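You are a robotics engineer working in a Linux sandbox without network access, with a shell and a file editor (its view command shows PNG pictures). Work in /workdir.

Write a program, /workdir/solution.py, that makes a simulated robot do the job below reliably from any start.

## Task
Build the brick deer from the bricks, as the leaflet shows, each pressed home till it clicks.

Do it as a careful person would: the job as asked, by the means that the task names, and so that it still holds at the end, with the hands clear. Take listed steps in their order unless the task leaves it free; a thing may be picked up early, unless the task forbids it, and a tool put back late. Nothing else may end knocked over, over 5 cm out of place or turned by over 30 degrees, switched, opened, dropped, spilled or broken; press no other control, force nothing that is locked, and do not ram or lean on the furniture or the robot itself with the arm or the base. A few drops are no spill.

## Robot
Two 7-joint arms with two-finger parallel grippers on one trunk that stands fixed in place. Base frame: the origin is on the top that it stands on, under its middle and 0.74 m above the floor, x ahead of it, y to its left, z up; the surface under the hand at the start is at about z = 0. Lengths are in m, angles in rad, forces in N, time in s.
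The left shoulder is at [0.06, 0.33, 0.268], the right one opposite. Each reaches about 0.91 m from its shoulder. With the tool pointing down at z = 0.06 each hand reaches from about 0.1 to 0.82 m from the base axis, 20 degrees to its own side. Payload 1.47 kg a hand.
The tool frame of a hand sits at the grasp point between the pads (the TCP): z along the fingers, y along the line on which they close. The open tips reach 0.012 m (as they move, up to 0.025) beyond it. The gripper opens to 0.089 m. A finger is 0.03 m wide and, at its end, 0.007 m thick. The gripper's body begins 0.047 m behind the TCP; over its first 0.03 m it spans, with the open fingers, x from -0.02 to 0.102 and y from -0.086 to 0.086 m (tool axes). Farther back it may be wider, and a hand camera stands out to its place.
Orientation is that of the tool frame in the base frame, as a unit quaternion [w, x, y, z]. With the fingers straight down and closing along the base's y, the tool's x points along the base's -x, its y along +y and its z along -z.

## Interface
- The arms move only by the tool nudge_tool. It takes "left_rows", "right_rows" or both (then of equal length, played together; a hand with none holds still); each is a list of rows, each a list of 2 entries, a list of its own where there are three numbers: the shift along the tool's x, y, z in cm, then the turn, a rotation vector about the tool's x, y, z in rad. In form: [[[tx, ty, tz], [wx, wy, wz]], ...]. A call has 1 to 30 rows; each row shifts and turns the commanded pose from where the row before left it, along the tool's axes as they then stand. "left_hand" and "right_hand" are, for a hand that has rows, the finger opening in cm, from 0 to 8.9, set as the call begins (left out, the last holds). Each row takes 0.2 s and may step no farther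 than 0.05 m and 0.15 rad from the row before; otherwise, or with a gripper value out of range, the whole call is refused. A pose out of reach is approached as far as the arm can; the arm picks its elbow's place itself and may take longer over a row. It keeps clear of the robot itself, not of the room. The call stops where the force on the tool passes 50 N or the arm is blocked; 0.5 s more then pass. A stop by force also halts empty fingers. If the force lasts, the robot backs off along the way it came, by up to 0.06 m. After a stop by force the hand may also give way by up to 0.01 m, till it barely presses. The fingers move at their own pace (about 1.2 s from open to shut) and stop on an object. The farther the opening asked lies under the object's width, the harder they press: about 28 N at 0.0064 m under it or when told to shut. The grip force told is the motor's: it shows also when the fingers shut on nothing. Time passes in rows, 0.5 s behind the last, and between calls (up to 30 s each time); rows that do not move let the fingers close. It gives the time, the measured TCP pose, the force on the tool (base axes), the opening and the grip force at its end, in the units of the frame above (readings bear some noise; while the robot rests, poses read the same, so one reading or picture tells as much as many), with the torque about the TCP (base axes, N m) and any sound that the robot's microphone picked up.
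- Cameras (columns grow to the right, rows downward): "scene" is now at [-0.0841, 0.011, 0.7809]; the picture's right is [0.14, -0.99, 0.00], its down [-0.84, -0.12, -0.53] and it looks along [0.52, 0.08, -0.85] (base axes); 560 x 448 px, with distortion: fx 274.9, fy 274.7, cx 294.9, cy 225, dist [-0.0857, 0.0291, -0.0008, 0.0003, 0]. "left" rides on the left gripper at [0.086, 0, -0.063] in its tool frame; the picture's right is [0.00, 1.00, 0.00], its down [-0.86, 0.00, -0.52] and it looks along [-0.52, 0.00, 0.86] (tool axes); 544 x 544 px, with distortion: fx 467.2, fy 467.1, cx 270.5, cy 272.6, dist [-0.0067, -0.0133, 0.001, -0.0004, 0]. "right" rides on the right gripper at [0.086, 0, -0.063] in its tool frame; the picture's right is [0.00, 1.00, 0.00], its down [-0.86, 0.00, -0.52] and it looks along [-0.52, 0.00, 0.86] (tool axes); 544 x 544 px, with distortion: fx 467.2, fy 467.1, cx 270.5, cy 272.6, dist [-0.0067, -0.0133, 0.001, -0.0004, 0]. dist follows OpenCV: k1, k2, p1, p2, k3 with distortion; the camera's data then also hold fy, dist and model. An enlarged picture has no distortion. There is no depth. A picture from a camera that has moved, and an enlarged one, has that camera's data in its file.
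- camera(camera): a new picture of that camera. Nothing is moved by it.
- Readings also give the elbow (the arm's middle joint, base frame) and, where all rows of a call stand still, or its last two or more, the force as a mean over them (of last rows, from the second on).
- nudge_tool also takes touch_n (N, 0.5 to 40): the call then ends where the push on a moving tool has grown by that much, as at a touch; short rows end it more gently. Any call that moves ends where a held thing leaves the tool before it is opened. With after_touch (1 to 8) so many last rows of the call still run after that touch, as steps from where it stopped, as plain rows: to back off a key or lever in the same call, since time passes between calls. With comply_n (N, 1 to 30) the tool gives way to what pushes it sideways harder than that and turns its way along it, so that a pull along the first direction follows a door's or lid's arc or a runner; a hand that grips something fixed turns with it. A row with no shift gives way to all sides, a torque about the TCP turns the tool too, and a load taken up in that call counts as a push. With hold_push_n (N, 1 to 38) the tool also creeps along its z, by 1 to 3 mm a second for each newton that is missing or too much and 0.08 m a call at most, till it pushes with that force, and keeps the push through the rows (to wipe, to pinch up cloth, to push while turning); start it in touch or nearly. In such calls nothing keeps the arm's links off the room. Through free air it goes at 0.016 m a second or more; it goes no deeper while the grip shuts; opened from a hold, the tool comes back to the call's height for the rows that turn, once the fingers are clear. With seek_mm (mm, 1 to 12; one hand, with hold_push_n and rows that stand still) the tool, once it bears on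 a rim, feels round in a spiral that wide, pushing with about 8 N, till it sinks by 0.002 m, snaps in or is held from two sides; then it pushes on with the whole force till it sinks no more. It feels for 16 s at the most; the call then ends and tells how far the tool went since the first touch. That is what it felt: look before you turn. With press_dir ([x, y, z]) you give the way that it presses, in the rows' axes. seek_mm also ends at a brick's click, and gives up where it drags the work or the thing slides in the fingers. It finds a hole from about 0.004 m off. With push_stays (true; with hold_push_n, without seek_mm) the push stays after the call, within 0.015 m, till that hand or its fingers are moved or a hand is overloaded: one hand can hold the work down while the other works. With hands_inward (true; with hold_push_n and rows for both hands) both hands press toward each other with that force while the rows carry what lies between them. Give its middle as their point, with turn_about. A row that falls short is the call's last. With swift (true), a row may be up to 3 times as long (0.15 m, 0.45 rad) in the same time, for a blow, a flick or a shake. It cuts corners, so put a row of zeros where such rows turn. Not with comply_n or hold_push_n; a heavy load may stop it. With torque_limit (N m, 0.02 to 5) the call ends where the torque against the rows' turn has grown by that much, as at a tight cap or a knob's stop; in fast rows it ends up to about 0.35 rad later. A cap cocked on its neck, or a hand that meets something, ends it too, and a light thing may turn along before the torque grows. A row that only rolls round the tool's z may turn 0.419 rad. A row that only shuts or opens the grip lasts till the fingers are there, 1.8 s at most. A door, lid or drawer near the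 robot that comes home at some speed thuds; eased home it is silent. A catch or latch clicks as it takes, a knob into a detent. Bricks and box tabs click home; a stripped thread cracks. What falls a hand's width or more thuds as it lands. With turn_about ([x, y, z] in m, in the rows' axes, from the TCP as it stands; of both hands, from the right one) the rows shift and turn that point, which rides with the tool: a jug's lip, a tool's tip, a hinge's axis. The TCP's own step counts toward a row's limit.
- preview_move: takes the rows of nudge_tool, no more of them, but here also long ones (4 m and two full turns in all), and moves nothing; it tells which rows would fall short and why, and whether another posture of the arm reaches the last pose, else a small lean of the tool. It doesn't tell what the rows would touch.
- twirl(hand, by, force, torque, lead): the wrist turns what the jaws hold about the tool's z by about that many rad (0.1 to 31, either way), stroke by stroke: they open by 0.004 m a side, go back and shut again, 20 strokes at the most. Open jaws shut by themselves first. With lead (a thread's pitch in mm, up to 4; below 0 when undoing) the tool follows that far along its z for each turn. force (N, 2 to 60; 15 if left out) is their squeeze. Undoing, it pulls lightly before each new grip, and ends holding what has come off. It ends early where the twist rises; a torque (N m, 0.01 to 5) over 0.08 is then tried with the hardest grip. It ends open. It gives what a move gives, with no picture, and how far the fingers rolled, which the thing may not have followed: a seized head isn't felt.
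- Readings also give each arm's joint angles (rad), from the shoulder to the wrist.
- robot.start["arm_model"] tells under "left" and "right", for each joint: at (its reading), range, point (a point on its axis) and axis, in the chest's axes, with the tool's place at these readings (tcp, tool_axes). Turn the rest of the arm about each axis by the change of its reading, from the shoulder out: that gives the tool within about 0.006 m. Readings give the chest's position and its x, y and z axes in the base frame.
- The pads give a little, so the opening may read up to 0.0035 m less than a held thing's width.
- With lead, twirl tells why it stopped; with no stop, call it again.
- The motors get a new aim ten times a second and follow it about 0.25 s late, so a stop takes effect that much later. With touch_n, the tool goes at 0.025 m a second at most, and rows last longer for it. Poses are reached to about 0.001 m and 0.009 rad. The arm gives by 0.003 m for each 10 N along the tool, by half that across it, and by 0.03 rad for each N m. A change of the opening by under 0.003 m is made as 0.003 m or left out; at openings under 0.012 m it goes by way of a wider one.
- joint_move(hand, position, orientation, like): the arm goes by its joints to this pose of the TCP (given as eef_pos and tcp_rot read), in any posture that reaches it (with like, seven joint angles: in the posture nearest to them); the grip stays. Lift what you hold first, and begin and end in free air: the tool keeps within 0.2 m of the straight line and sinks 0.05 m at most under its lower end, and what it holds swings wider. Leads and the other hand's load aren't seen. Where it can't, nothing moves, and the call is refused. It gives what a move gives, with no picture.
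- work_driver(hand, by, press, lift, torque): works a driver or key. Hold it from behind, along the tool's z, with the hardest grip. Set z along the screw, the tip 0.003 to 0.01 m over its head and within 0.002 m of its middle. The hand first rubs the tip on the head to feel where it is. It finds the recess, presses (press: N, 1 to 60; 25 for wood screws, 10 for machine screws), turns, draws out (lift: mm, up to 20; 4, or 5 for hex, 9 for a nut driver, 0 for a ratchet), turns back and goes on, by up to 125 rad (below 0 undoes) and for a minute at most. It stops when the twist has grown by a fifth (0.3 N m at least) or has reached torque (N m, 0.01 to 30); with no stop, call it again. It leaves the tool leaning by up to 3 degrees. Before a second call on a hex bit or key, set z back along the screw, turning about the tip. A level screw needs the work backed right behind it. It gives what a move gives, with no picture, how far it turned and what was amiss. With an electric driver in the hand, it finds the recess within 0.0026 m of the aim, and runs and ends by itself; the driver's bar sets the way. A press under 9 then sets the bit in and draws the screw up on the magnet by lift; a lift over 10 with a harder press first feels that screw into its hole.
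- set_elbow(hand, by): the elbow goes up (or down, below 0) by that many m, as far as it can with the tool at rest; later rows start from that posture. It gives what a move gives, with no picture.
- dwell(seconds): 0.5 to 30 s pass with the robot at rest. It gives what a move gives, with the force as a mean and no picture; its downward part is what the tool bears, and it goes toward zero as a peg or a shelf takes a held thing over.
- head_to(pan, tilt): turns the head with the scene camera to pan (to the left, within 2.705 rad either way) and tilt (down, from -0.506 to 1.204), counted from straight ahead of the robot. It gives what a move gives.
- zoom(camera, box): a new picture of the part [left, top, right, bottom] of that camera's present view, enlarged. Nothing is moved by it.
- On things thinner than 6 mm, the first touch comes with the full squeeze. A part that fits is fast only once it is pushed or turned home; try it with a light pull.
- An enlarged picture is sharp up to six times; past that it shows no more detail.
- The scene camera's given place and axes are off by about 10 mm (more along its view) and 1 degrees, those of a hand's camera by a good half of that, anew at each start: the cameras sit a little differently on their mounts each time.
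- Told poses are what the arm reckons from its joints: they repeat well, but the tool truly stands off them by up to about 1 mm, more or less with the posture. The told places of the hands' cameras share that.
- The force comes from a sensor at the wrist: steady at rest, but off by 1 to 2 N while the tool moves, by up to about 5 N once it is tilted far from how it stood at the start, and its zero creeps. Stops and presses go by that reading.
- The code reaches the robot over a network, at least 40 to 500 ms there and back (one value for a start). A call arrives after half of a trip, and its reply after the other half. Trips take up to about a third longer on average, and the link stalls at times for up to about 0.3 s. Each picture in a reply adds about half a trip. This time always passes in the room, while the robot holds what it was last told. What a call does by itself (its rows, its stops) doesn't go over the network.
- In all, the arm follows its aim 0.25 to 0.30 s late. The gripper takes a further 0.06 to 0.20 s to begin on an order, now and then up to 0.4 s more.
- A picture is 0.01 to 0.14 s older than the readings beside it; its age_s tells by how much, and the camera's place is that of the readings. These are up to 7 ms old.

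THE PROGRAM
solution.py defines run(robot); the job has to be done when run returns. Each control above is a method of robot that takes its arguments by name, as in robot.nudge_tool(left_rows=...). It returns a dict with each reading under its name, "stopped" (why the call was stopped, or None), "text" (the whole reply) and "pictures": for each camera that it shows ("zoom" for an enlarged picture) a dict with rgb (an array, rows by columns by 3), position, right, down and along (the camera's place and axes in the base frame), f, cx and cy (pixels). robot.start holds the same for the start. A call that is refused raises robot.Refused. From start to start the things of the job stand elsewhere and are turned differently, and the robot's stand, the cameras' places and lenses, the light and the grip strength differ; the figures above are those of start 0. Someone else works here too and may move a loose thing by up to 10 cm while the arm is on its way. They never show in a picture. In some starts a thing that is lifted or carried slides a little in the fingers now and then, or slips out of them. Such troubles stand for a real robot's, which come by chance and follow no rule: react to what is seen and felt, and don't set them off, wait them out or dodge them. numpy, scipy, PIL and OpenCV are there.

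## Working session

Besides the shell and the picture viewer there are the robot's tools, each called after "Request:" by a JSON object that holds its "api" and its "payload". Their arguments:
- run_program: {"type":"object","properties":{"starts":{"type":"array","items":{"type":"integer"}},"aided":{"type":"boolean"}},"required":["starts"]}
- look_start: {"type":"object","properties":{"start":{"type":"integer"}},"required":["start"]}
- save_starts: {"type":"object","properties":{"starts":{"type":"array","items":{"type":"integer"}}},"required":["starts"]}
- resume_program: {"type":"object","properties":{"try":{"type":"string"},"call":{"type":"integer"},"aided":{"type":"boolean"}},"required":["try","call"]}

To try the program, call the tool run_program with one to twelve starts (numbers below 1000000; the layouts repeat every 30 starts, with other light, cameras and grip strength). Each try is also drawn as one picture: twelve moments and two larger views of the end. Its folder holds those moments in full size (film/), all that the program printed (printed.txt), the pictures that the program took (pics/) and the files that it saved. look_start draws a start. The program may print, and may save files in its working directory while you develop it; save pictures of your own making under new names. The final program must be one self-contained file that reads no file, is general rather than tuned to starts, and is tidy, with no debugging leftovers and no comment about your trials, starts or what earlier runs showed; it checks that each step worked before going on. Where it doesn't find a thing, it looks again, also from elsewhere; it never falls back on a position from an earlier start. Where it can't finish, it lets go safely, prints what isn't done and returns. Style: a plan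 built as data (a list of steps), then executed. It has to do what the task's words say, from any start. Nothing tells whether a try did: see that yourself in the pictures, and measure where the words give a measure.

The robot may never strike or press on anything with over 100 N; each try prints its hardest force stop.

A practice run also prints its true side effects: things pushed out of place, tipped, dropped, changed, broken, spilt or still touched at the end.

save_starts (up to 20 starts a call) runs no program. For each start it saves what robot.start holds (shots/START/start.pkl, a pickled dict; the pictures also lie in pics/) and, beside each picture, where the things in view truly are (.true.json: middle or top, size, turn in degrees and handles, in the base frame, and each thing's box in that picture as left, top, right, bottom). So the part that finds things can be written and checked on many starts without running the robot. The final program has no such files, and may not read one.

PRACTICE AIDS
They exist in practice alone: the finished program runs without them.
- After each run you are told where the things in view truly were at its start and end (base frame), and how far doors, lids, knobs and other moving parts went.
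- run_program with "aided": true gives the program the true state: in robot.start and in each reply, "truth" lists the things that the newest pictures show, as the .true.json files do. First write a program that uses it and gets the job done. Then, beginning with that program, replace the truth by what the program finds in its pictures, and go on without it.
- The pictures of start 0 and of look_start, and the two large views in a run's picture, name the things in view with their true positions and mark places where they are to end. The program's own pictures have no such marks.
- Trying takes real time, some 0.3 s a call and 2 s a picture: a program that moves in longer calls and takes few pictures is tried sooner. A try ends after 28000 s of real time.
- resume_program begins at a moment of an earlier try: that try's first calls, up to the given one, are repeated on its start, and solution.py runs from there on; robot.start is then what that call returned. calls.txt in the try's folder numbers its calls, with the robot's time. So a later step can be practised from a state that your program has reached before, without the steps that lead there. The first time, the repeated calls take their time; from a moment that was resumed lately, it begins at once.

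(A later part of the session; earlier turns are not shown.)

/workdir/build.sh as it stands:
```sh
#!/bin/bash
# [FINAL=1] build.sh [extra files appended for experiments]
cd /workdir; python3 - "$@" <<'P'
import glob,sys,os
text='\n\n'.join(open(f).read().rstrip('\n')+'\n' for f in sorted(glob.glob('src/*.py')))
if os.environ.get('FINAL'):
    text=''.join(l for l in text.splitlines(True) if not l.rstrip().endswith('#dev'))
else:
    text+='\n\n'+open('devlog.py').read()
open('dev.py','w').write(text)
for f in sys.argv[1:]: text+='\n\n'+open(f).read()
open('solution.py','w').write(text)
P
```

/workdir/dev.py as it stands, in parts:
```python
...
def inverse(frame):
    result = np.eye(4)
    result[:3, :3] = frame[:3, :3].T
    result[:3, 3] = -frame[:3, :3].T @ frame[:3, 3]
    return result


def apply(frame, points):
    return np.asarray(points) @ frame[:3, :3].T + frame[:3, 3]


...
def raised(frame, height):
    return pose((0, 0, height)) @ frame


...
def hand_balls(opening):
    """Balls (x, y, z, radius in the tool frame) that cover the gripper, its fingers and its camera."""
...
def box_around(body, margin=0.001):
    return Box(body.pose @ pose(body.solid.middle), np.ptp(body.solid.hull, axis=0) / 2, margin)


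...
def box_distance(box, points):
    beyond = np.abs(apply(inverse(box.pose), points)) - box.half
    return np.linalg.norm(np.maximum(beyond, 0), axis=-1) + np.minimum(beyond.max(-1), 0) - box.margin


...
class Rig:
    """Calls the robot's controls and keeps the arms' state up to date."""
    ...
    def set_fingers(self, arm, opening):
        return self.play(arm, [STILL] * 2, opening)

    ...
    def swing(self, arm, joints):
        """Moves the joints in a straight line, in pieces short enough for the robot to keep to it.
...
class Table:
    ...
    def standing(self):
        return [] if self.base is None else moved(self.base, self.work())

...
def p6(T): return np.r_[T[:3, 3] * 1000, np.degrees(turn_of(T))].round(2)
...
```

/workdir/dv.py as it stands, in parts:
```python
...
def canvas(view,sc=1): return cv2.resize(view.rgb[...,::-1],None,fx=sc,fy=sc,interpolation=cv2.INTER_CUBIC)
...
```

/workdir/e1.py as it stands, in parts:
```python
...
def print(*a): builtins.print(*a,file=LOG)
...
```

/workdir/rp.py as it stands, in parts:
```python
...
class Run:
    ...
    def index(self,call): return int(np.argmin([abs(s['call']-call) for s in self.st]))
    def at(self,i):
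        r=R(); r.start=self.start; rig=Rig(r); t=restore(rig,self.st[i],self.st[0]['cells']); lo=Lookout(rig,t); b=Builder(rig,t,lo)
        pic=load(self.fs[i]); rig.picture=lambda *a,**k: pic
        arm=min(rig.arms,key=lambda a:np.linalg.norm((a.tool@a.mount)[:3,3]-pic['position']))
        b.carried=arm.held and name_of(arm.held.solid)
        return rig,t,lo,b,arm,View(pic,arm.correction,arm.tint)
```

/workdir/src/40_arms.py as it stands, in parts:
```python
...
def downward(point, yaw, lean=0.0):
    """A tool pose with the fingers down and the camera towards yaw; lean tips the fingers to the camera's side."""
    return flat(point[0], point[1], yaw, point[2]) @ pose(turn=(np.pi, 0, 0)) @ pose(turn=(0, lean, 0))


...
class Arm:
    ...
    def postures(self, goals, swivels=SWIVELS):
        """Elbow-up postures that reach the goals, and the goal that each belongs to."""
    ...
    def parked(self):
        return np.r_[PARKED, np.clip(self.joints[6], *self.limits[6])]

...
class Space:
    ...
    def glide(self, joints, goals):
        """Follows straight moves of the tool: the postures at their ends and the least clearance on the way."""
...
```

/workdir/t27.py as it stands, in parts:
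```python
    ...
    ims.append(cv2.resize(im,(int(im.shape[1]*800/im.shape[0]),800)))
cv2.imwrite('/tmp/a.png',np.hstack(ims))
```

```bash
cd /workdir && cat > t32.py <<'P'
from rp import *
import dev
r=Run('runs/030_start25'); i=r.index(778); print(r.fs[i],r.st[i]['call'])
rig,t,lo,b,arm,view=r.at(i)
tool=raised(arm.tool,-0.024+0.007); print(p6(tool),arm.opening,arm.joints)
for k,body in enumerate(t.standing()):
    c=apply(inverse(tool)@body.pose,body.solid.corners)
    print(k,(c.min(0)*1000).round(),(c.max(0)*1000).round())
B=hand_balls(arm.opening)
for body in t.standing()[5:]:
    d=box_distance(box_around(body,0),apply(tool,B[:,:3]))-B[:,3]; print((d.min()*1000).round(1),d.argmin(),B[d.argmin()])
ims=[]
for k in (i-1,i,r.index(817),r.index(818)):
    rig,t,lo,b,arm,view=r.at(k); ims.append(canvas(view,1))
cv2.imwrite('/tmp/a.png',np.hstack(ims))
P
python3 t32.py; ls runs/030_start25/film; grep -n "def fingers" -A22 src/20_solids.py
```

```text
runs/030_start25/pics/838_zoom.png 778
[234.    66.7   39.8   99.68 149.88   0.36] 0.0496 [ 1.086  0.178  0.07   2.382 -0.026  0.578 -0.791]
0 [-204. -110.   33.] [-23.  31.  40.]
1 [-164.  -69.   14.] [-124.  -29.   33.]
2 [-103.  -49.   14.] [-63.  -9.  33.]
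3 [-164.  -69.   -6.] [-124.  -29.   14.]
4 [-103.  -49.   -5.] [-63.  -9.  14.]
5 [-164.  -69.  -25.] [-63.  -9.  -5.]
6 [-164.  -69.  -44.] [-124.  -29.  -25.]
7 [-103.  -49.  -44.] [-63.  -9. -24.]
8 [-103.  -49.  -63.] [-63.  -9. -44.]
9 [-103.  -49.  -82.] [-48.  -4. -63.]
10 [-108.  -64.  -89.] [-58.   6. -82.]
11 [-108.  -18. -108.] [-73.   6. -88.]
44.1 6 [ 0.     -0.0468 -0.0473  0.022 ]
100.3 4 [ 0.    -0.018 -0.1    0.04 ]
41.4 6 [ 0.     -0.0468 -0.0473  0.022 ]
34.0 4 [ 0.    -0.018 -0.1    0.04 ]
12.1 4 [ 0.    -0.018 -0.1    0.04 ]
26.6 4 [ 0.    -0.018 -0.1    0.04 ]
33.3 4 [ 0.    -0.018 -0.1    0.04 ]
00_0s.png
01_44s.png
02_81s.png
03_133s.png
04_213s.png
05_335s.png
06_464s.png
07_643s.png
08_797s.png
09_983s.png
10_1149s.png
11_1369s.png
159:def fingers(tool, opening):
160-    """The fingers as bodies, for what they hide from a camera."""
161-    bodies = []
162-    for side in (-1, 1):
163-        for solid, behind in ((PAD, 0.0), (RIB, 0.009), (KNUCKLE, 0.036)):
164-            place = (0, side * (opening + solid.size[1]) / 2, finger_reach(opening) - behind - solid.size[2])
165-            bodies.append(Body(solid, tool @ pose(place)))
166-    return bodies
167-
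168-
169-def moved(frame, bodies):
170-    return [Body(body.solid, frame @ body.pose) for body in bodies]
171-
172-
173-def hidden_by(bodies, eye, points):
174-    hidden = np.zeros(len(points), bool)
175-    for body in bodies:
176-        back = inverse(body.pose)
177-        rest = np.flatnonzero(~hidden)
178-        hidden[rest] = body.solid.hides(apply(back, eye), apply(back, points[rest]))
179-    return hidden
```

View /tmp/a.png

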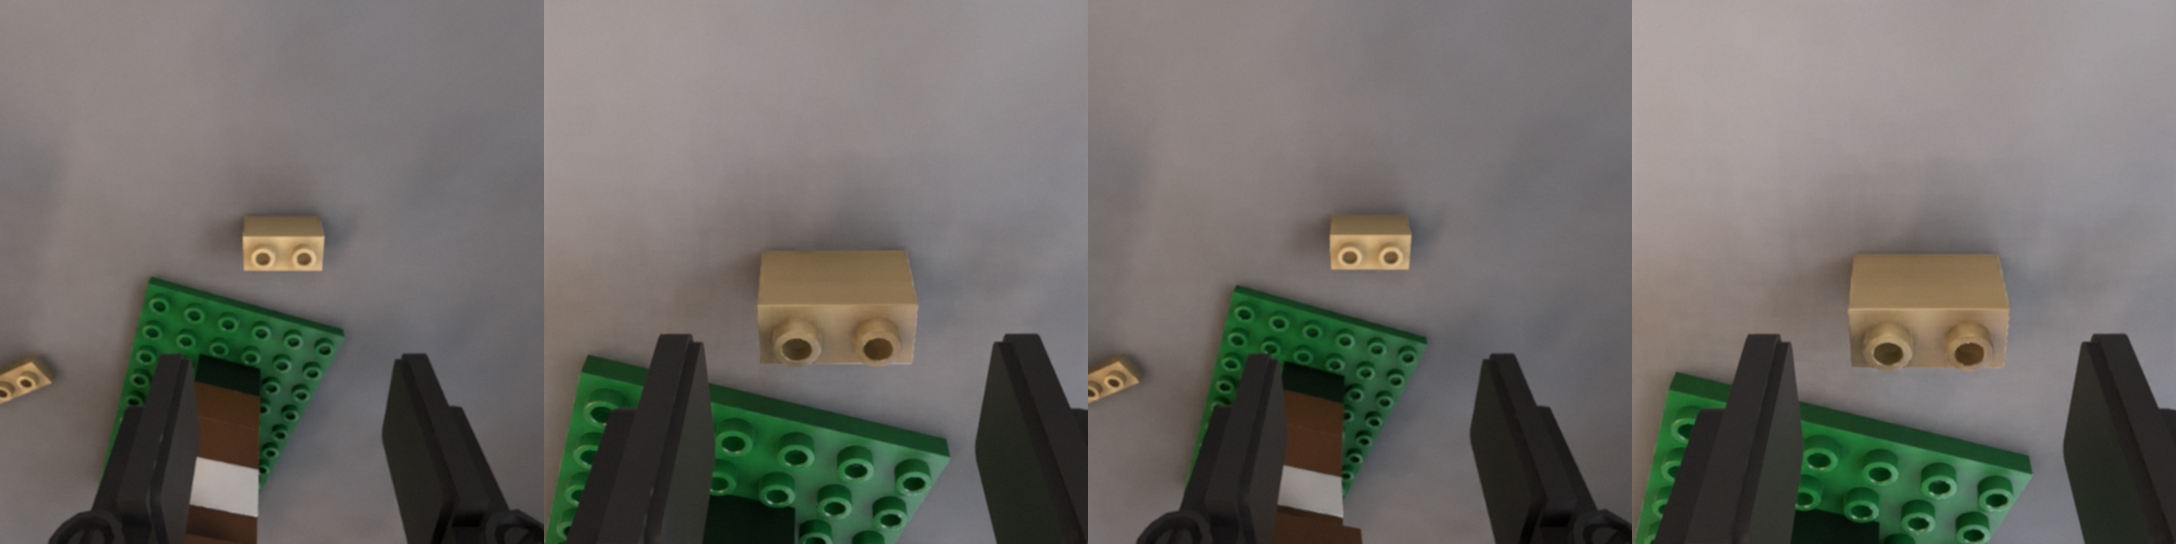

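```bash
cd /workdir && cat > e_probe.py <<'P'
def run(robot):
    rig = Rig(robot)
    arm = rig.arms[0]
    for a in rig.arms: rig.swing(a, a.parked())
    def go(goal):
        js, _ = arm.postures([goal], (0.0,))
        rig.swing(arm, js[0]); rig.glide(arm, goal)
    X, OUT = 0.42, 0.56
    for name, yaw, opening, depths in (('-x', np.pi / 2, 0.05, (0.0, 0.03, 0.05, 0.06, 0.07, 0.076, 0.08, 0.084, 0.088, 0.095, 0.105, 0.12, 0.14, 0.16)),
                              ('diag', np.pi / 4, 0.05, (0.0, 0.03, 0.05, 0.065, 0.076, 0.082, 0.088, 0.1, 0.12, 0.14)),
                              ('y', 0.0, 0.05, (0.0, 0.01, 0.02, 0.035, 0.05, 0.065, 0.08, 0.1, 0.12, 0.14)),
                              ('diag+', -np.pi / 4, 0.05, (0.03, 0.045, 0.06, 0.08, 0.1, 0.13)),
                              ('+x', -np.pi / 2, 0.05, (0.03, 0.04, 0.05, 0.06, 0.08, 0.1, 0.13))):
        rig.set_fingers(arm, opening)
        go(downward((X, OUT, 0.12), yaw))
        y = OUT
        for d in depths:
            rig.glide(arm, downward((X, y, arm.tool[2, 3]), yaw), rest=0)
            rig.glide(arm, downward((X, y, -d), yaw), touch_n=4)
            r = rig.glide(arm, downward((X, 0.36, -d), yaw), step=0.007, touch_n=2, rest=0)
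            print(name, d, 'y', round(arm.tool[1, 3] * 1000, 1), 'z', round(arm.tool[2, 3] * 1000, 1), 'w', round(arm.opening, 4), arm.force, bool(r['stopped']))
            y = min(arm.tool[1, 3] + (0.04 if '+' not in name else 0.1), OUT)
            rig.glide(arm, downward((X, y, -d), yaw), rest=0, opening=opening)
        rig.glide(arm, downward((X, OUT, arm.tool[2, 3]), yaw))
        rig.glide(arm, downward((X, OUT, 0.12), yaw))
P
./build.sh e_probe.py
```

```text
(no output)
```

Request:
{"api": "run_program", "payload": {"starts": [3]}}

```text
start 3: the program ran to its end; ended at 437 s after 218 calls; force stops 0; side effects: none; picture: runs/034_start3/film.png
truly, at the start (base frame, m): green base plate middle [0.522, 0.064, 0.005], turned 95.0 degrees; black two-by-two brick middle [0.306, -0.108, 0.012], turned 91.0 degrees; black two-by-two brick middle [0.707, -0.019, 0.012], turned -150.0 degrees; brown two-by-two brick middle [0.353, 0.263, 0.012], turned -179.0 degrees; brown two-by-two brick middle [0.669, -0.088, 0.012], turned 144.0 degrees; brown two-by-six brick middle [0.12, 0.097, 0.012], turned 101.0 degrees; white two-by-two sloped brick middle [0.502, -0.127, 0.012], turned 57.0 degrees; white two-by-two brick middle [0.395, -0.178, 0.012], turned -128.0 degrees; brown two-by-two brick middle [0.694, 0.198, 0.012], turned 92.0 degrees; brown two-by-three brick middle [0.733, -0.178, 0.012], turned -4.0 degrees; brown two-by-four building plate middle [0.322, 0.071, 0.005], turned 48.0 degrees; beige one-by-two brick middle [0.808, -0.136, 0.012], turned -142.0 degrees; beige one-by-two brick middle [0.425, 0.039, 0.012], turned 155.0 degrees; beige one-by-four building plate middle [0.609, 0.154, 0.005], turned 95.0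 degrees; beige one-by-four building plate middle [0.593, -0.109, 0.005], turned -62.0 degrees; leaflet middle [0.545, -0.338, 0.133], turned -179.0 degrees
truly, at the end (base frame, m): green base plate middle [0.522, 0.064, 0.005], turned 95.0 degrees; black two-by-two brick middle [0.306, -0.108, 0.012], turned 91.0 degrees; black two-by-two brick middle [0.707, -0.019, 0.012], turned -150.0 degrees; brown two-by-two brick middle [0.353, 0.263, 0.012], turned -179.0 degrees; brown two-by-two brick middle [0.669, -0.088, 0.012], turned 144.0 degrees; brown two-by-six brick middle [0.12, 0.097, 0.012], turned 101.0 degrees; white two-by-two sloped brick middle [0.502, -0.127, 0.012], turned 57.0 degrees; white two-by-two brick middle [0.395, -0.178, 0.012], turned -128.0 degrees; brown two-by-two brick middle [0.694, 0.198, 0.012], turned 92.0 degrees; brown two-by-three brick middle [0.733, -0.178, 0.012], turned -4.0 degrees; brown two-by-four building plate middle [0.322, 0.071, 0.005], turned 48.0 degrees; beige one-by-two brick middle [0.808, -0.136, 0.012], turned -142.0 degrees; beige one-by-two brick middle [0.425, 0.039, 0.012], turned 155.0 degrees; beige one-by-four building plate middle [0.609, 0.154, 0.005], turned 95.0 degrees; beige one-by-four building plate middle [0.593, -0.109, 0.005], turned -62.0 degrees
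 0.0 y 394.6 z -0.5 w 0.05 [0.3 0.9 0. ] True
-x 0.03 y 395.7 z -30.4 w 0.05 [-0.3  0.3  0.1] True
-x 0.05 y 399.7 z -50.1 w 0.05 [-0.2  0.4  0.1] True
-x 0.06 y 401.2 z -60.2 w 0.05 [ 0.3  0.6 -0.2] True
-x 0.07 y 403.1 z -70.3 w 0.05 [-0.4  0.2  0.3] True
-x 0.076 y 404.0 z -75.6 w 0.05 [-0.3  0.5  0.1] True
-x 0.08 y 404.8 z -80.4 w 0.05 [ 0.2  0.5 -0.2] True
-x 0.084 y 434.2 z -84.4 w 0.05 [0.1 0.3 0.4] True
-x 0.088 y 434.2 z -87.3 w 0.05 [0.2 0.  0.1] True
-x 0.095 y 434.5 z -95.3 w 0.05 [ 0.   0.1 -0.4] True
-x 0.105 y 434.5 z -105.3 w 0.05 [-0.1  0.4  0. ] True
-x 0.12 y 434.4 z -120.4 w 0.05 [-0.4 -0.1  0.3] True
-x 0.14 y 435.4 z -139.9 w 0.05 [0.2 0.1 0.5] True
-x 0.16 y 416.8 z -160.0 w 0.05 [ 0.1 -0.1  0.1] True
diag 0.0 y 412.9 z 0.1 w 0.0496 [-0.7  1.4 -0.2] True
diag 0.03 y 421.1 z -30.0 w 0.0496 [-0.1  1.1 -0.5] True
diag 0.05 y 434.8 z -49.4 w 0.05 [0.1 0.1 0.3] True
diag 0.065 y 435.5 z -65.2 w 0.05 [0.1 0.2 0.1] True
diag 0.076 y 435.7 z -75.5 w 0.05 [0.  0.4 0.1] True
diag 0.082 y 435.7 z -83.0 w 0.05 [ 0.1 -0.1 -0.3] True
diag 0.088 y 432.4 z -88.2 w 0.0496 [ 0.4  0.5 -0.3] True
diag 0.1 y 429.5 z -99.8 w 0.05 [-0.1  0.3  0.4] True
diag 0.12 y 430.0 z -120.2 w 0.05 [ 0.4 -0.5  0.3] True
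diag 0.14 y 428.9 z -140.4 w 0.05 [-0.4  0.3  0.7] True
y 0.0 y 418.6 z 0.3 w 0.0496 [ 0.   1.  -0.3] True
y 0.01 y 418.5 z -10.3 w 0.0496 [0.2 1.8 0. ] True
y 0.02 y 420.4 z -19.3 w 0.05 [-0.6  0.5  2.2] True
y 0.035 y 435.4 z -34.6 w 0.05 [-0.3  0.1  1.7] True
y 0.05 y 452.2 z -49.9 w 0.05 [-0.5  0.9  0.9] True
y 0.065 y 453.2 z -65.0 w 0.0496 [0.  1.  0.1] True
y 0.08 y 453.3 z -80.2 w 0.05 [-0.4  0.4 -0.2] True
y 0.1 y 439.3 z -99.7 w 0.05 [ 0.   0.1 -0.6] True
y 0.12 y 429.3 z -119.7 w 0.05 [0.5 0.3 0.5] True
y 0.14 y 427.3 z -140.0 w 0.05 [-0.1  0.2  0.2] True
diag+ 0.03 y 420.6 z -29.1 w 0.05 [0.  0.4 0.5] True
diag+ 0.045 y 432.4 z -44.6 w 0.05 [-0.4  0.   0.3] True
diag+ 0.06 y 435.4 z -60.6 w 0.05 [-0.1 -0.2  0. ] True
diag+ 0.08 y 462.7 z -80.1 w 0.05 [ 0.2  0.2 -0.4] True
diag+ 0.1 y 464.3 z -99.5 w 0.05 [-0.1  0.9  0.6] True
diag+ 0.13 y 435.5 z -130.7 w 0.05 [-0.2  0.3 -0.5] True
+x 0.03 y 394.6 z -29.8 w 0.05 [-0.3  0.8  0.1] True
+x 0.04 y 394.6 z -40.2 w 0.05 [0.1 1.  0.6] True
+x 0.05 y 407.6 z -50.5 w 0.05 [ 0.2  0.4 -0.2] True
+x 0.06 y 408.5 z -60.3 w 0.05 [-0.1  0.1 -0.3] True
+x 0.08 y 483.1 z -79.9 w 0.05 [-0.1  0.   0.2] True
+x 0.1 y 487.2 z -99.6 w 0.05 [0.  0.6 0.2] True
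+x 0.13 y 456.9 z -130.4 w 0.05 [ 0.4  0.6 -0.5] True
```

```bash
cd /workdir; for d in runs/02[3-9]_* runs/030_*; do awk -v d=$d '/^ take|^ lay/{last=$0; n=0} /creep stopped/{print d, substr(last,1,150), "=>", $0} ' $d/log.txt; done | sed 's/runs.//; s/  */ /g' | cut -c1-230; echo; grep -H "lean 1\.[0-9]" runs/02[3-9]_*/log.txt runs/030_*/log.txt | sed 's/runs.//; s/log.txt://; s/  */ /g' | cut -c1-160;  grep -H -A4 "^ lay.* 1\.[12][0-9]*$" runs/02[3-9]_*/log.txt runs/030_*/log.txt | grep "lay\|laid" | sed 's/runs.//; s/log.txt.//; s/  */ /g' | cut -c1-120
```

```text
025_start22 take beige 1x4 plate left [443.29 382.71 -0. 0. 0. 80.07] 0.0 0.016 0.0 => creep stopped [-0.6 0. 1.7] [ 0.29 -0.7 -18.31 0.07 -0.06 -0.12]
026_start10 take white slope right [305.37 10.5 0.11 -0. -0.01 -14.66] (0, 0, -1) to None lean -0.0 0.032 0.0 => creep stopped [ 0.5 -0.1 0.3] [-0.51 -0.37 -6.22 0.34 1.25 -0.21]
027_start3 take brown 2x6 right [582.55 -93.85 23.17 102.88 144.29 5.94] (0, 0, 1) to (1, 0, 0) lean -0.4 0.033 1.1 => creep stopped [-1.4 -0.1 0.8] [-0.79 -0.45 -3.15 -0.1 0.15 -0.26]
028_start83 lay [404.33 -20.56 0. 0. -0. -90. ] (0, 0, -1) 0.25 => creep stopped [-0.2 -1. 0.6] [ -0.24 -0.07 -30.21 -0.27 -0.03 0.21]
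029_start103 take black 2x2 right [242.76 169.34 -0.04 0. 0.01 43.76] (0, 0, -1) to None lean 0.0 0.032 0.0 => creep stopped [0.3 0.3 0.7] [ 0.65 0.06 -31.89 0.23 -0. -0.33]
030_start13 take white slope right [ 892.12 -204.03 -0.01 -0.01 0. 77.88] (0, 0, -1) to (0, 0, -1) lean 1.25 0.032 3.1 => creep stopped [ 0.8 -0.5 1.2] [ 2.68 -0.16 -0.55 -0.19 -0.01 -0.08]
030_start13 take white slope right [ 890.34 -202.67 0.23 0.01 -0.04 78.24] (0, 0, -1) to (0, 0, -1) lean 1.25 0.032 3.06 => creep stopped [ 0.7 -0.6 1.5] [ 2.5 0.07 -0.37 -0.11 -0.26 -0.13]
030_start25 take beige 1x2 right [233.48 66.59 0.03 -0. 0. 22.79] (0, 0, -1) to None lean 0.0 0.032 1.21 => creep stopped [-0.2 -0.7 0. ] [ 0.56 0.14 -7.19 0.19 0.29 -0.36]
030_start25 take beige 1x2 right [233.77 66.63 -0. -0.02 -0.01 22.76] (0, 0, -1) to None lean 0.0 0.032 1.21 => creep stopped [-0.3 -0.9 -0.2] [ 0.95 -0.05 -6.71 -0.16 -0.03 -0.32]
030_start25 take beige 1x2 right [233.68 66.76 0. -0.02 -0. 22.85] (0, 0, -1) to None lean -0.0 0.032 1.48 => creep stopped [-0.2 -0.6 -0.3] [-0.6 0.23 -5.41 0.19 -0.13 0.11]
030_start25 take beige 1x2 right [233.81 66.49 0.08 -0.02 -0. 22.78] (0, 0, -1) to None lean -0.0 0.032 1.61 => creep stopped [-0.6 -0.6 -0.3] [ 1.02 -0.1 -4.94 0.16 0.03 0.28]
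030_start25 take beige 1x2 right [234.03 67.04 0.08 -0.02 -0. 22.86] (0, 0, -1) to None lean 0.0 0.032 1.5 => creep stopped [-0.2 -0.6 -0.3] [ 0.9 0.71 -8.44 0.22 -0.29 -0.01]
030_start25 take beige 1x2 right [233.59 66.76 -0.01 -0.02 -0. 22.89] (0, 0, -1) to None lean -0.0 0.032 1.47 => creep stopped [-0.5 -0.3 -0.3] [ 0.81 0.95 -7.32 0.06 -0.32 -0.19]

026_start13/ take white slope right [ 890.94 -202.83 0.01 0. -0.01 78.23] (0, 0, -1) to (0, 0, -1) lean 1.0 0.032 3.83
026_start22/ take black 2x2 right [ 228.3 -14.48 15.75 -103.67 38.41 103.67] (1, 0, 0) to (1, 0, 0) lean 1.0 0.032 7.9
026_start29/ take white 2x2 left [ 756.06 -52.99 23.35 -177. -32.66 -0.01] (0, 0, 1) to (0, 1, 0) lean 1.0 0.032 0.99
026_start29/ take brown 2x2 left [852.3 -19.06 15.74 -54.04 77.73 54.05] (1, 0, 0) to (1, 0, 0) lean 1.0 0.023 3.25
026_start3/ take black 2x2 left [834.54 -76.83 23.32 167.5 65.91 0. ] (0, 0, 1) to (0, 1, 0) lean 1.0 0.032 2.05
026_start3/ take brown 2x2 left [ 539.09 -114.2 23.69 174.7 43.33 -0.05] (0, 0, 1) to (1, 0, 0) lean 1.0 0.032 4.0
027_start0/ take black 2x2 right [ 571.18 11.24 23.28 -140.85 -111.2 3.66] (0, 0, 1) to (0, 1, 0) lean 1.0 0.032 1.54
027_start22/ take brown 2x6 right [ -38.38 93.4 23.28 -176.23 -35.96 -0.86] (0, 0, 1) to (-1, 0, 0) lean 1.0 0.032 1.68
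027_start3/ take beige 1x4 plate left [ 488.86 -34.35 15.3 -82.53 -146. -3.04] (0, 0, 1) to (0, 1, 0) lean 1.15 0.064 4.77
027_start3/ take beige 1x4 plate right [250.07 -10.03 10.3 178.29 20.9 -0.31] (0, 0, 1) to (0, 1, 0) lean 1.25 0.064 4.2
027_start3/ take beige 1x4 plate right [250.07 -10.03 10.3 178.29 20.9 -0.31] (0, 0, 1) to (0, 1, 0) lean 1.25 0.064 4.2
027_start3/ take beige 1x4 plate right [250.07 -10.03 10.3 178.29 20.9 -0.31] (0, 0, 1) to (0, 1, 0) lean 1.25 0.064 4.21
027_start3/ take beige 1x4 plate right [250.07 -10.03 10.3 178.29 20.9 -0.31] (0, 0, 1) to (0, 1, 0) lean 1.25 0.064 4.64
027_start3/ take beige 1x4 plate left [250.07 -10.03 10.3 178.29 20.9 -0.31] (0, 0, 1) to (0, -1, 0) lean 1.0 0.064 4.9
027_start7/ take black 2x2 right [ 5.12 175.39 -0. 0. -0. 3.4 ] (0, 0, -1) to (0, 0, -1) lean 1.0 0.032 1.06
029_start103/ take white slope right [ 890.76 -203.73 0.21 0.01 -0.01 78.38] (0, 0, -1) to (0, 0, -1) lean 1.0 0.032 3.8
029_start88/ take white slope left [ 856.27 19.52 -0.08 0. 0.01 -136.8 ] (0, 0, -1) to (0, 0, -1) lean 1.0 0.032 2.81
030_start13/ take brown 2x2 right [444.51 -7.04 22.82 167.39 61.32 -6.16] (0, 0, 1) to (0, 1, 0) lean 1.0 0.033 1.25
030_start13/ take brown 2x6 left [ 458.65 -147.97 25.54 -163.32 -2.19 0.29] (0, 0, 1) to (1, 0, 0) lean 1.15 0.036 3.43
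030_start13/ take white slope right [ 892.12 -204.03 -0.01 -0.01 0. 77.88] (0, 0, -1) to (0, 0, -1) lean 1.25 0.032 3.1
030_start13/ take white slope right [ 890.34 -202.67 0.23 0.01 -0.04 78.24] (0, 0, -1) to (0, 0, -1) lean 1.25 0.032 3.06
030_start13/ take white slope right [ 890.46 -202.95 0.15 0. -0.04 78.24] (0, 0, -1) to (0, 0, -1) lean 1.25 0.032 3.37
030_start3/ take beige 1x2 right [521.59 106.63 141.52 -83.29 -92.12 57.5 ] (0, 1, 0) to (0, 0, -1) lean 1.25 0.032 3.63
030_start3/ take beige 1x4 plate right [508.43 103.78 142.51 124.47 127.27 -9.9 ] (0, 0, 1) to (0, 1, 0) lean 1.15 0.064 2.14
030_start6/ take brown 2x4 plate left [ 414.63 -75. 10.44 -57.09 -170.53 -0.67] (0, 0, 1) to (0, 1, 0) lean 1.0 0.064 1.73
030_start6/ take beige 1x2 right [ 406.59 21.31 140.46 -3.83 -125.11 127.26] (0, 1, 0) to (0, 0, -1) lean 1.25 0.032 1.54
030_start6/ take beige 1x2 right [ 407.06 -8.68 140.8 -3.78 -125.44 126.48] (0, 1, 0) to (0, 0, -1) lean 1.25 0.032 1.54
030_start7/ take black 2x2 right [ 4.66 175.59 0.01 0. -0. 3.84] (0, 0, -1) to (0, 0, -1) lean 1.0 0.032 1.11
026_start17/ lay [392.19 126.65 15.75 69.28 -69.28 -69.28] (0, -1, 0) 1.17
026_start17/ laid [ 0.42 -0.55 -0.03 0.22 0.38 -0.13] [ 0.1 -2.4 1.8]
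026_start17/ lay [ 386.92 126.65 0. -0. 0. -135. ] (0, 0, -1) 1.25
026_start17/ laid [ 3.29 0.02 -1.5 0.16 -0.09 0.16] [-0.3 -0.1 0.6]
026_start22/ lay [ 207.12 -0.97 0. 0. -0. -135.14] (0, 0, -1) 1.25
026_start22/ laid [ 9.66 0.13 -3.93 0.06 0.1 0.08] [-0.4 -0.1 0.2]
026_start29/ lay [ 410.3 114.98 0. 0. -0. -135. ] (0, 0, -1) 1.25
026_start29/ laid [ 0.36 0.01 -0.77 -0.04 -0.14 -0.07] [0.3 0. 0. ]
026_start29/ lay [ 402.05 123.24 15.75 -41.77 100.84 -100.84] (0, 1, 0) 1.17
026_start29/ laid [-0.7 -0.22 0.33 0.25 0.31 0.1 ] [ 1.6 -0.5 1. ]
026_start29/ lay [410.3 114.98 0. -0. 0. 135. ] (0, 0, -1) 1.17
026_start29/ laid [-0.09 -0.2 -0.04 0.06 0.24 -0.02] [ 0.7 0.1 -0.3]
026_start29/ lay [402.71 43.24 47.75 100.84 -41.77 100.84] (-1, 0, 0) 1.17
026_start29/ laid [-1.29 -0.18 0.26 0.07 0.09 -0.25] [ 0.7 -0.8 -0.4]
026_start29/ lay [ 410.96 34.99 0. 0. -0. -135. ] (0, 0, -1) 1.25
026_start29/ laid [-0.16 0.23 0. 0.53 -0.16 0.02] [-0.2 -0.6 -0.3]
026_start29/ lay [ 410.96 34.99 0. 0. -0. -135. ] (0, 0, -1) 1.17
026_start29/ laid [ 0.12 -0.74 0.97 0.21 0.34 0.13] [ 0.6 -0.5 -0.3]
026_start3/ lay [359.25 -36.83 0. 0. -0. -45. ] (0, 0, -1) 1.25
026_start3/ lay [ 359.25 -36.83 0. 0. -0. -135. ] (0, 0, -1) 1.17
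026_start3/ laid [-0.29 0.3 -0.37 -0.07 0.02 -0.04] [ 3.4 -0.9 0.8]
026_start3/ lay [359.25 -36.83 0. 0. -0. -45. ] (0, 0, -1) 1.18
026_start3/ laid [-1.43 -0.19 0.89 -0.29 -0.13 -0.01] [ 3.1 -1.1 0.1]
027_start0/ lay [355.04 225.89 47.75 -68.93 69.51 68.93] (1, 0, 0) 1.17
027_start0/ laid [ 0.25 -0.34 -0.48 -0.09 -0.04 0.14] [-1.8 -1.5 1.8]
027_start0/ lay [196.92 -23.52 0. 0. 0. -44.48] (0, 0, -1) 1.16
027_start0/ laid [-0.41 1.06 -0.54 -0.2 0.09 0.03] [-3.5 -1.4 0.9]
027_start0/ lay [276.23 77.02 0. 0. 0. 90.31] (0, 0, -1) 1.25
027_start0/ laid [ 1.69 -0.03 0.2 0.02 0.19 0.11] [-0.4 0.7 1.5]
027_start0/ lay [ 276.83 8.7 15.75 -0.24 -127.17 127.17] (0, 1, 0) 1.18
027_start0/ laid [-0.45 0.78 -0.49 -0.22 0.07 0.04] [ 0. -0.1 -0.1]
027_start0/ lay [ 375. 257.7 0. 0. -0. -180. ] (0, 0, -1) 1.17
027_start0/ laid [-0.17 -0.7 -0.96 0.09 0.11 0.16] [2.1 2.2 0.7]
027_start0/ lay [276.76 8.7 23.75 69.2 69.33 -69.2 ] (1, 0, 0) 1.16
027_start0/ laid [-1.66 -1.22 0.59 0.07 0.54 -0.25] [ 0.4 0. -0.2]
027_start0/ lay [295.55 177.16 0. -0. -0. 90. ] (0, 0, -1) 1.17
027_start0/ laid [ 0.01 -0.05 0.21 0.02 -0.12 0.11] [-2.1 -2. 1.5]
027_start0/ lay [ 260.39 13.17 15.75 42. -100.64 -100.64] (0, -1, 0) 1.16
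027_start0/ laid [-0.2 0.33 0.23 -0.08 -0.2 0.23] [0. 0. 0.7]
027_start0/ lay [ 256.64 16.89 0. 0. -0. -135. ] (0, 0, -1) 1.25
027_start0/ laid [ 3.93 0.69 -1.13 0.03 -0.29 0.19] [-0.4 -0.2 0.6]
027_start0/ lay [ 277.6 -122.97 0. 0. -0. -89.02] (0, 0, -1) 1.18
027_start0/ laid [ 0.54 -0.17 -0.16 0.1 0.12 0.06] [ 2.9 -0.3 2.3]
027_start22/ lay [258.01 -6.88 15.75 34.27 -85.19 34.27] (-1, 0, 0) 1.24
027_start22/ laid [ 2.02 0.04 -1.09 -0.07 -0.35 0.25] [-0.2 -0.4 -0.4]
027_start22/ lay [ -77.66 -157.56 15.75 -0.03 -90. -0.03] (-1, 0, 0) 1.21
027_start22/ laid [-0.03 -0.25 -0.17 0.03 -0.08 0.16] [ 0.7 -0.8 0.7]
027_start22/ lay [291.97 -0.68 0. 0. 0. 90. ] (0, 0, -1) 1.17
027_start22/ lay [291.97 -0.68 0. 0. 0. 90. ] (0, 0, -1) 1.17
027_start22/ lay [291.97 -0.68 0. 0. 0. 90. ] (0, 0, -1) 1.17
027_start22/ lay [291.97 -0.68 0. 0. 0. 90. ] (0, 0, -1) 1.17
027_start22/ lay [291.97 -0.68 0. 0. 0. 90. ] (0, 0, -1) 1.17
027_start22/ lay [291.97 -0.68 0. 0. 0. 90. ] (0, 0, -1) 1.17
027_start22/ lay [291.97 -0.68 0. 0. 0. 90. ] (0, 0, -1) 1.17
027_start22/ laid [-1.31 0.47 0.1 -0.02 0. -0.11] [ 0.4 0. -1. ]
027_start22/ lay [503.18 268.75 0. 0. 0. 90. ] (0, 0, -1) 1.17
027_start22/ laid [ 0.44 -0.12 -0.95 0.32 0.01 0.11] [-1.1 -0.5 -0.3]
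027_start22/ lay [249.69 -43.25 0. 0. -0. -90.14] (0, 0, -1) 1.25
027_start22/ lay [249.69 -43.25 0. 0. -0. -90.14] (0, 0, -1) 1.25
027_start22/ lay [249.69 -43.25 0. 0. -0. -90.14] (0, 0, -1) 1.25
027_start22/ lay [249.69 -43.25 0. 0. -0. -90.14] (0, 0, -1) 1.25
027_start22/ lay [249.69 -43.25 0. 0. -0. -90.14] (0, 0, -1) 1.25
027_start22/ lay [249.69 -43.25 0. 0. -0. -90.14] (0, 0, -1) 1.25
027_start22/ lay [249.69 -43.25 0. 0. -0. -90.14] (0, 0, -1) 1.25
027_start22/ lay [249.69 -43.25 0. 0. -0. -90.14] (0, 0, -1) 1.25
027_start22/ lay [249.69 -43.25 0. 0. -0. -90.14] (0, 0, -1) 1.25
027_start22/ lay [249.69 -43.25 0. 0. -0. -90.14] (0, 0, -1) 1.25
027_start22/ lay [249.69 -43.25 0. 0. -0. -90.14] (0, 0, -1) 1.25
027_start22/ lay [249.69 -43.25 0. 0. -0. -90.14] (0, 0, -1) 1.25
027_start22/ lay [249.69 -43.25 0. 0. -0. -90.14] (0, 0, -1) 1.25
027_start22/ lay [249.69 -43.25 0. 0. -0. -90.14] (0, 0, -1) 1.25
027_start22/ lay [249.69 -43.25 0. 0. -0. -90.14] (0, 0, -1) 1.25
027_start22/ lay [249.69 -43.25 0. 0. -0. -90.14] (0, 0, -1) 1.25
027_start22/ lay [249.69 -43.25 0. 0. -0. -90.14] (0, 0, -1) 1.25
027_start22/ lay [249.69 -43.25 0. 0. -0. -90.14] (0, 0, -1) 1.25
027_start22/ lay [249.69 -43.25 0. 0. -0. -90.14] (0, 0, -1) 1.25
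027_start29/ lay [251.95 -86.33 0. 0. 0. -87.47] (0, 0, -1) 1.17
027_start29/ laid [ 0.15 0.05 -1.03 0.09 -0.29 0.16] [ 0.4 -0.9 1.1]
027_start29/ lay [ 357.5 226.16 15.75 41.39 -101.17 -101.17] (0, -1, 0) 1.21
027_start29/ laid [ 0.25 -0.43 -0.74 -0.16 -0.07 0.05] [0.2 0.1 0.3]
027_start29/ lay [ 389.98 154.82 0. 0. -0. -135. ] (0, 0, -1) 1.17
027_start29/ laid [-0.48 0.71 -0.54 -0.1 0.03 0.17] [ 1.5 -0.8 1.1]
027_start29/ lay [410.34 83.31 47.75 -68.84 69.57 68.84] (1, 0, 0) 1.16
027_start29/ laid [ 0.42 0.33 -0.76 0.34 0.04 -0.07] [0.1 0. 0.7]
027_start29/ lay [271.62 -46.16 0. -0. -0. -90. ] (0, 0, -1) 1.18
027_start29/ laid [-0.7 -0.18 -0.05 -0.07 -0.06 0.25] [-0.1 -0.9 0.8]
027_start29/ lay [430.14 135.15 0. 0. -0. -0.91] (0, 0, -1) 1.25
027_start29/ laid [ 0.78 0.35 -0.08 -0.25 0.4 -0.04] [ 1.2 -0.8 0.4]
027_start29/ lay [ 402.68 26.76 15.75 -100.96 -41.63 -100.96] (-1, 0, 0) 1.11
027_start29/ laid [ 0.4 0.87 0.06 0.14 -0.16 0.11] [-0.1 -0.4 0.1]
027_start29/ lay [271.29 -6.16 0. -0. 0. 179.8 ] (0, 0, -1) 1.25
027_start29/ laid [ 1.57 0.86 -0.75 -0.39 0.08 0.14] [ 0.3 -0.6 1.8]
027_start29/ lay [410.96 34.99 0. -0. -0. 45. ] (0, 0, -1) 1.17
027_start29/ laid [-0.48 0.51 -0.22 -0.08 -0.08 -0.19] [-0.4 -0.8 0.3]
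027_start3/ lay [398.26 -65.21 47.75 65.78 71.46 -65.78] (1, 0, 0) 1.16
027_start3/SETBACK something lies where the brown 2x6 was to be laid
027_start3/ lay [ 330.87 -55.84 47.75 124.86 5.17 -124.86] (1, 0, 0) 1.16
027_start3/SETBACK something lies where the brown 2x6 was to be laid
027_start3/ lay [226.82 12.16 47.75 97.7 45.29 -97.7 ] (1, 0, 0) 1.16
027_start3/ laid [ 1.16 0.44 -0.37 -0.06 -0. -0.02] [0.2 2.4 1.4]
027_start3/ lay [ 159.27 3.28 0. 0. -0. -135.16] (0, 0, -1) 1.25
027_start3/ laid [-0.36 -0.22 0.18 0.23 -0.54 -0.22] [0.5 2.6 1.2]
027_start3/ lay [367.55 191.5 15.75 85.03 -34.83 -34.83] (0, -1, 0) 1.16
027_start3/ laid [ 0.1 0.7 -0.2 0.3 -0.03 -0.03] [-0.4 -0.5 1.4]
027_start3/ lay [159.29 43.28 0. 0. -0. -90. ] (0, 0, -1) 1.17
027_start3/ laid [ 0.57 -0.28 -0.2 0. 0.42 0. ] [ 0.3 -0.2 1.9]
027_start3/ lay [ 347.54 -96.83 23.75 -127.28 -0. -127.28] (-1, 0, 0) 1.17
027_start3/ laid [-0.2 -0.13 0.74 0.1 0.11 0.06] [-1.4 1.4 0.7]
027_start3/ lay [ 539.2 -136.92 0. -0. 0. 180. ] (0, 0, -1) 1.17
027_start3/ laid [-0.72 1.18 0.36 -0. -0.09 -0. ] [-1.3 1.7 1. ]
027_start3/ lay [353.94 -96.75 7.75 69.67 68.67 68.67] (0, -1, 0) 1.19
027_start3/ lay [239.31 83.24 0. 0. 0. 135. ] (0, 0, -1) 1.25
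027_start3/ laid [ 2.33 0.05 -1.93 0.07 -0.05 -0.04] [-0.5 -0.6 0.9]
027_start3/ lay [ 419.21 -116.86 0. -0. -0. -89.44] (0, 0, -1) 1.25
027_start3/ laid [ 2.73 0.64 -1.3 0.12 -0.01 0.23] [-1.7 1.5 0.4]
027_start5/ lay [ 370.5 48.92 47.75 -101.18 41.37 101.18] (1, 0, 0) 1.17
027_start5/ laid [ 0.38 0.24 -0.06 0.28 -0.08 -0.11] [-0.5 -1.2 -0.6]
027_start5/ lay [482.17 57.43 0. 0. 0. 135. ] (0, 0, -1) 1.17
027_start5/ laid [ 3.14 -0.07 -0.74 -0.4 0.18 -0. ] [-0.2 -1.2 -0.4]
028_start79/ lay [ 414.19 86.87 0. -0. -0. -135.12] (0, 0, -1) 1.25
028_start79/ laid [ 3.26 0.47 -1.42 0.04 -0.14 0.07] [-0.7 0. -0.6]
028_start80/ lay [203.91 -97.7 0. 0. 0. 89.57] (0, 0, -1) 1.25
028_start80/ laid [ 1.78 -0.09 0.13 0.39 -0.37 0.28] [ 1.5 -0.6 -0.8]
029_start101/ lay [543.85 31.46 0. 0. -0. -89.7 ] (0, 0, -1) 1.16
029_start101/ laid [ 0.15 -0.15 -0.17 0.14 0.01 0.09] [1.4 0.8 2.9]
030_start0/ lay [ 216.78 -3.39 0. 0. -0. -134.68] (0, 0, -1) 1.25
030_start0/ laid [ 1.92 -1.01 -1.3 -0.01 -0.08 0.08] [ 0.3 -0.2 1. ]
030_start13/ lay [228.8 61.6 0. 0. 0. 135.1] (0, 0, -1) 1.17
030_start13/ laid [1.13 0.07 0.27 0.17 0.15 0.25] [0.7 0.6 1.1]
030_start13/ lay [228.94 81.6 0. 0. 0. 135. ] (0, 0, -1) 1.18
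030_start13/ laid [ 0.25 0.18 -0.93 0.3 0.19 -0.2 ] [-0.1 0.6 1. ]
030_start13/ lay [288.79 61.15 0. 0. -0. -90. ] (0, 0, -1) 1.25
030_start13/ lay [ 308.5 21.01 0. 0. 0. -179.95] (0, 0, -1) 1.15
030_start13/ laid [ 0.95 -0.21 -0.77 -0.16 0.03 -0.38] [0.3 0.6 1.2]
030_start13/ lay [300.62 81.14 15.75 -69.3 -69.25 69.25] (0, 1, 0) 1.17
030_start13/ laid [ 1.64 0.25 0.22 -0.03 0.37 -0.16] [0.4 0.9 1.3]
030_start13/ lay [308.5 21.01 0. 0. 0. 90. ] (0, 0, -1) 1.17
030_start13/ laid [ 0.72 -0.51 -0.04 -0.03 -0.16 0.25] [0.2 1.2 1.2]
030_start13/ lay [272.02 5.09 7.75 85.12 -34.49 -34.49] (0, -1, 0) 1.25
030_start13/ laid [ 4.34 -0.53 -1.32 -0.02 0.42 0.22] [ 0.6 -0.9 -0.9]
030_start13/ lay [409.09 100.26 0. -0. 0. -45. ] (0, 0, -1) 1.25
030_start13/ laid [ 3.07 0.09 -0.34 0.22 -0.04 -0.25] [ 0.7 -0.8 -0.9]
030_start25/ lay [473.18 -86.9 15.75 -32.01 85.81 32.01] (1, 0, 0) 1.25
030_start25/ laid [ 1.4 0.53 -0.59 -0.01 0.27 0.1 ] [-0.1 -0.2 2.1]
030_start25/ lay [482. -79.25 0. 0. 0. 45. ] (0, 0, -1) 1.25
030_start25/ laid [ 2.66 0.53 -1.31 -0.13 -0.18 0.31] [-0.4 -0.5 1.6]
030_start25/ lay [ 441.81 -110.92 15.75 -69.96 -68.85 -69.96] (-1, 0, 0) 1.16
030_start25/ laid [ 0.48 -0.2 0.08 0.24 0.21 -0.52] [ 0.2 -0.4 0. ]
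030_start25/ lay [442. -99.25 0. -0. -0. -90. ] (0, 0, -1) 1.17
030_start25/ laid [-0.05 0.3 -0.52 0.34 0.39 -0.07] [-0.1 -0.4 -0.8]
030_start3/ lay [159.27 3.28 0. 0. 0. -0.33] (0, 0, -1) 1.25
030_start3/ laid [ 1.94 -0.28 -0.97 -0.03 -0.01 -0.16] [ 0.4 -0.2 1. ]
030_start3/ lay [ 159.27 3.28 0. 0. -0. -135. ] (0, 0, -1) 1.25
030_start3/ laid [ 1.04 0.21 -0.4 -0.05 0. -0.13] [0.5 2.5 0.6]
030_start3/ lay [ 407.53 -116.88 23.75 -127.23 -0.11 -127.23] (-1, 0, 0) 1.17
030_start3/ laid [ 4.55 0.04 -1.09 0.1 0.08 0.06] [-2.1 2. 0.7]
030_start3/ lay [ 419.21 -116.86 0. -0. 0. 180. ] (0, 0, -1) 1.17
030_start3/ laid [-0.09 1.14 -0.13 -0. 0.02 -0. ] [-1.6 1.3 0.1]
030_start3/ lay [219.27 3.25 0. 0. 0. 45. ] (0, 0, -1) 1.25
030_start3/ laid [ 4.55 -0.29 -2.11 -0.02 0.33 0.19] [0. 0.6 0.9]
030_start6/ lay [171.76 -0.23 0. 0. 0. 135. ] (0, 0, -1) 1.25
030_start6/ laid [ 1.21 -0.71 -0.98 0.05 -0.11 -0.01] [0.2 0.3 0.4]
030_start7/ lay [265.66 -99.29 0. -0. 0. 45.32] (0, 0, -1) 1.25
030_start7/ laid [ 2.09 0.3 -0.74 0.22 0.29 0.05] [ 2.4 -1. 0.3]
030_start7/ lay [344.77 141.01 0. 0. -0. -90. ] (0, 0, -1) 1.25
030_start7/ laid [ 2.62 -0.39 -1.22 0.16 -0.01 -0.03] [ 0.7 -1.3 -1.3]
030_start7/ lay [265.21 -4.57 7.75 -90. 0.64 -0.64] (0, 1, 0) 1.23
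030_start7/ laid [ 1.45 0.61 0.45 0.13 -0.13 0.09] [-1.8 -0.7 0.7]
030_start7/ lay [344.77 141.01 0. -0. -0. 90. ] (0, 0, -1) 1.25
030_start7/ laid [ 3.18 0.39 -0.46 -0.46 -0.33 -0.34] [ 0.7 -2.9 -1.6]
```

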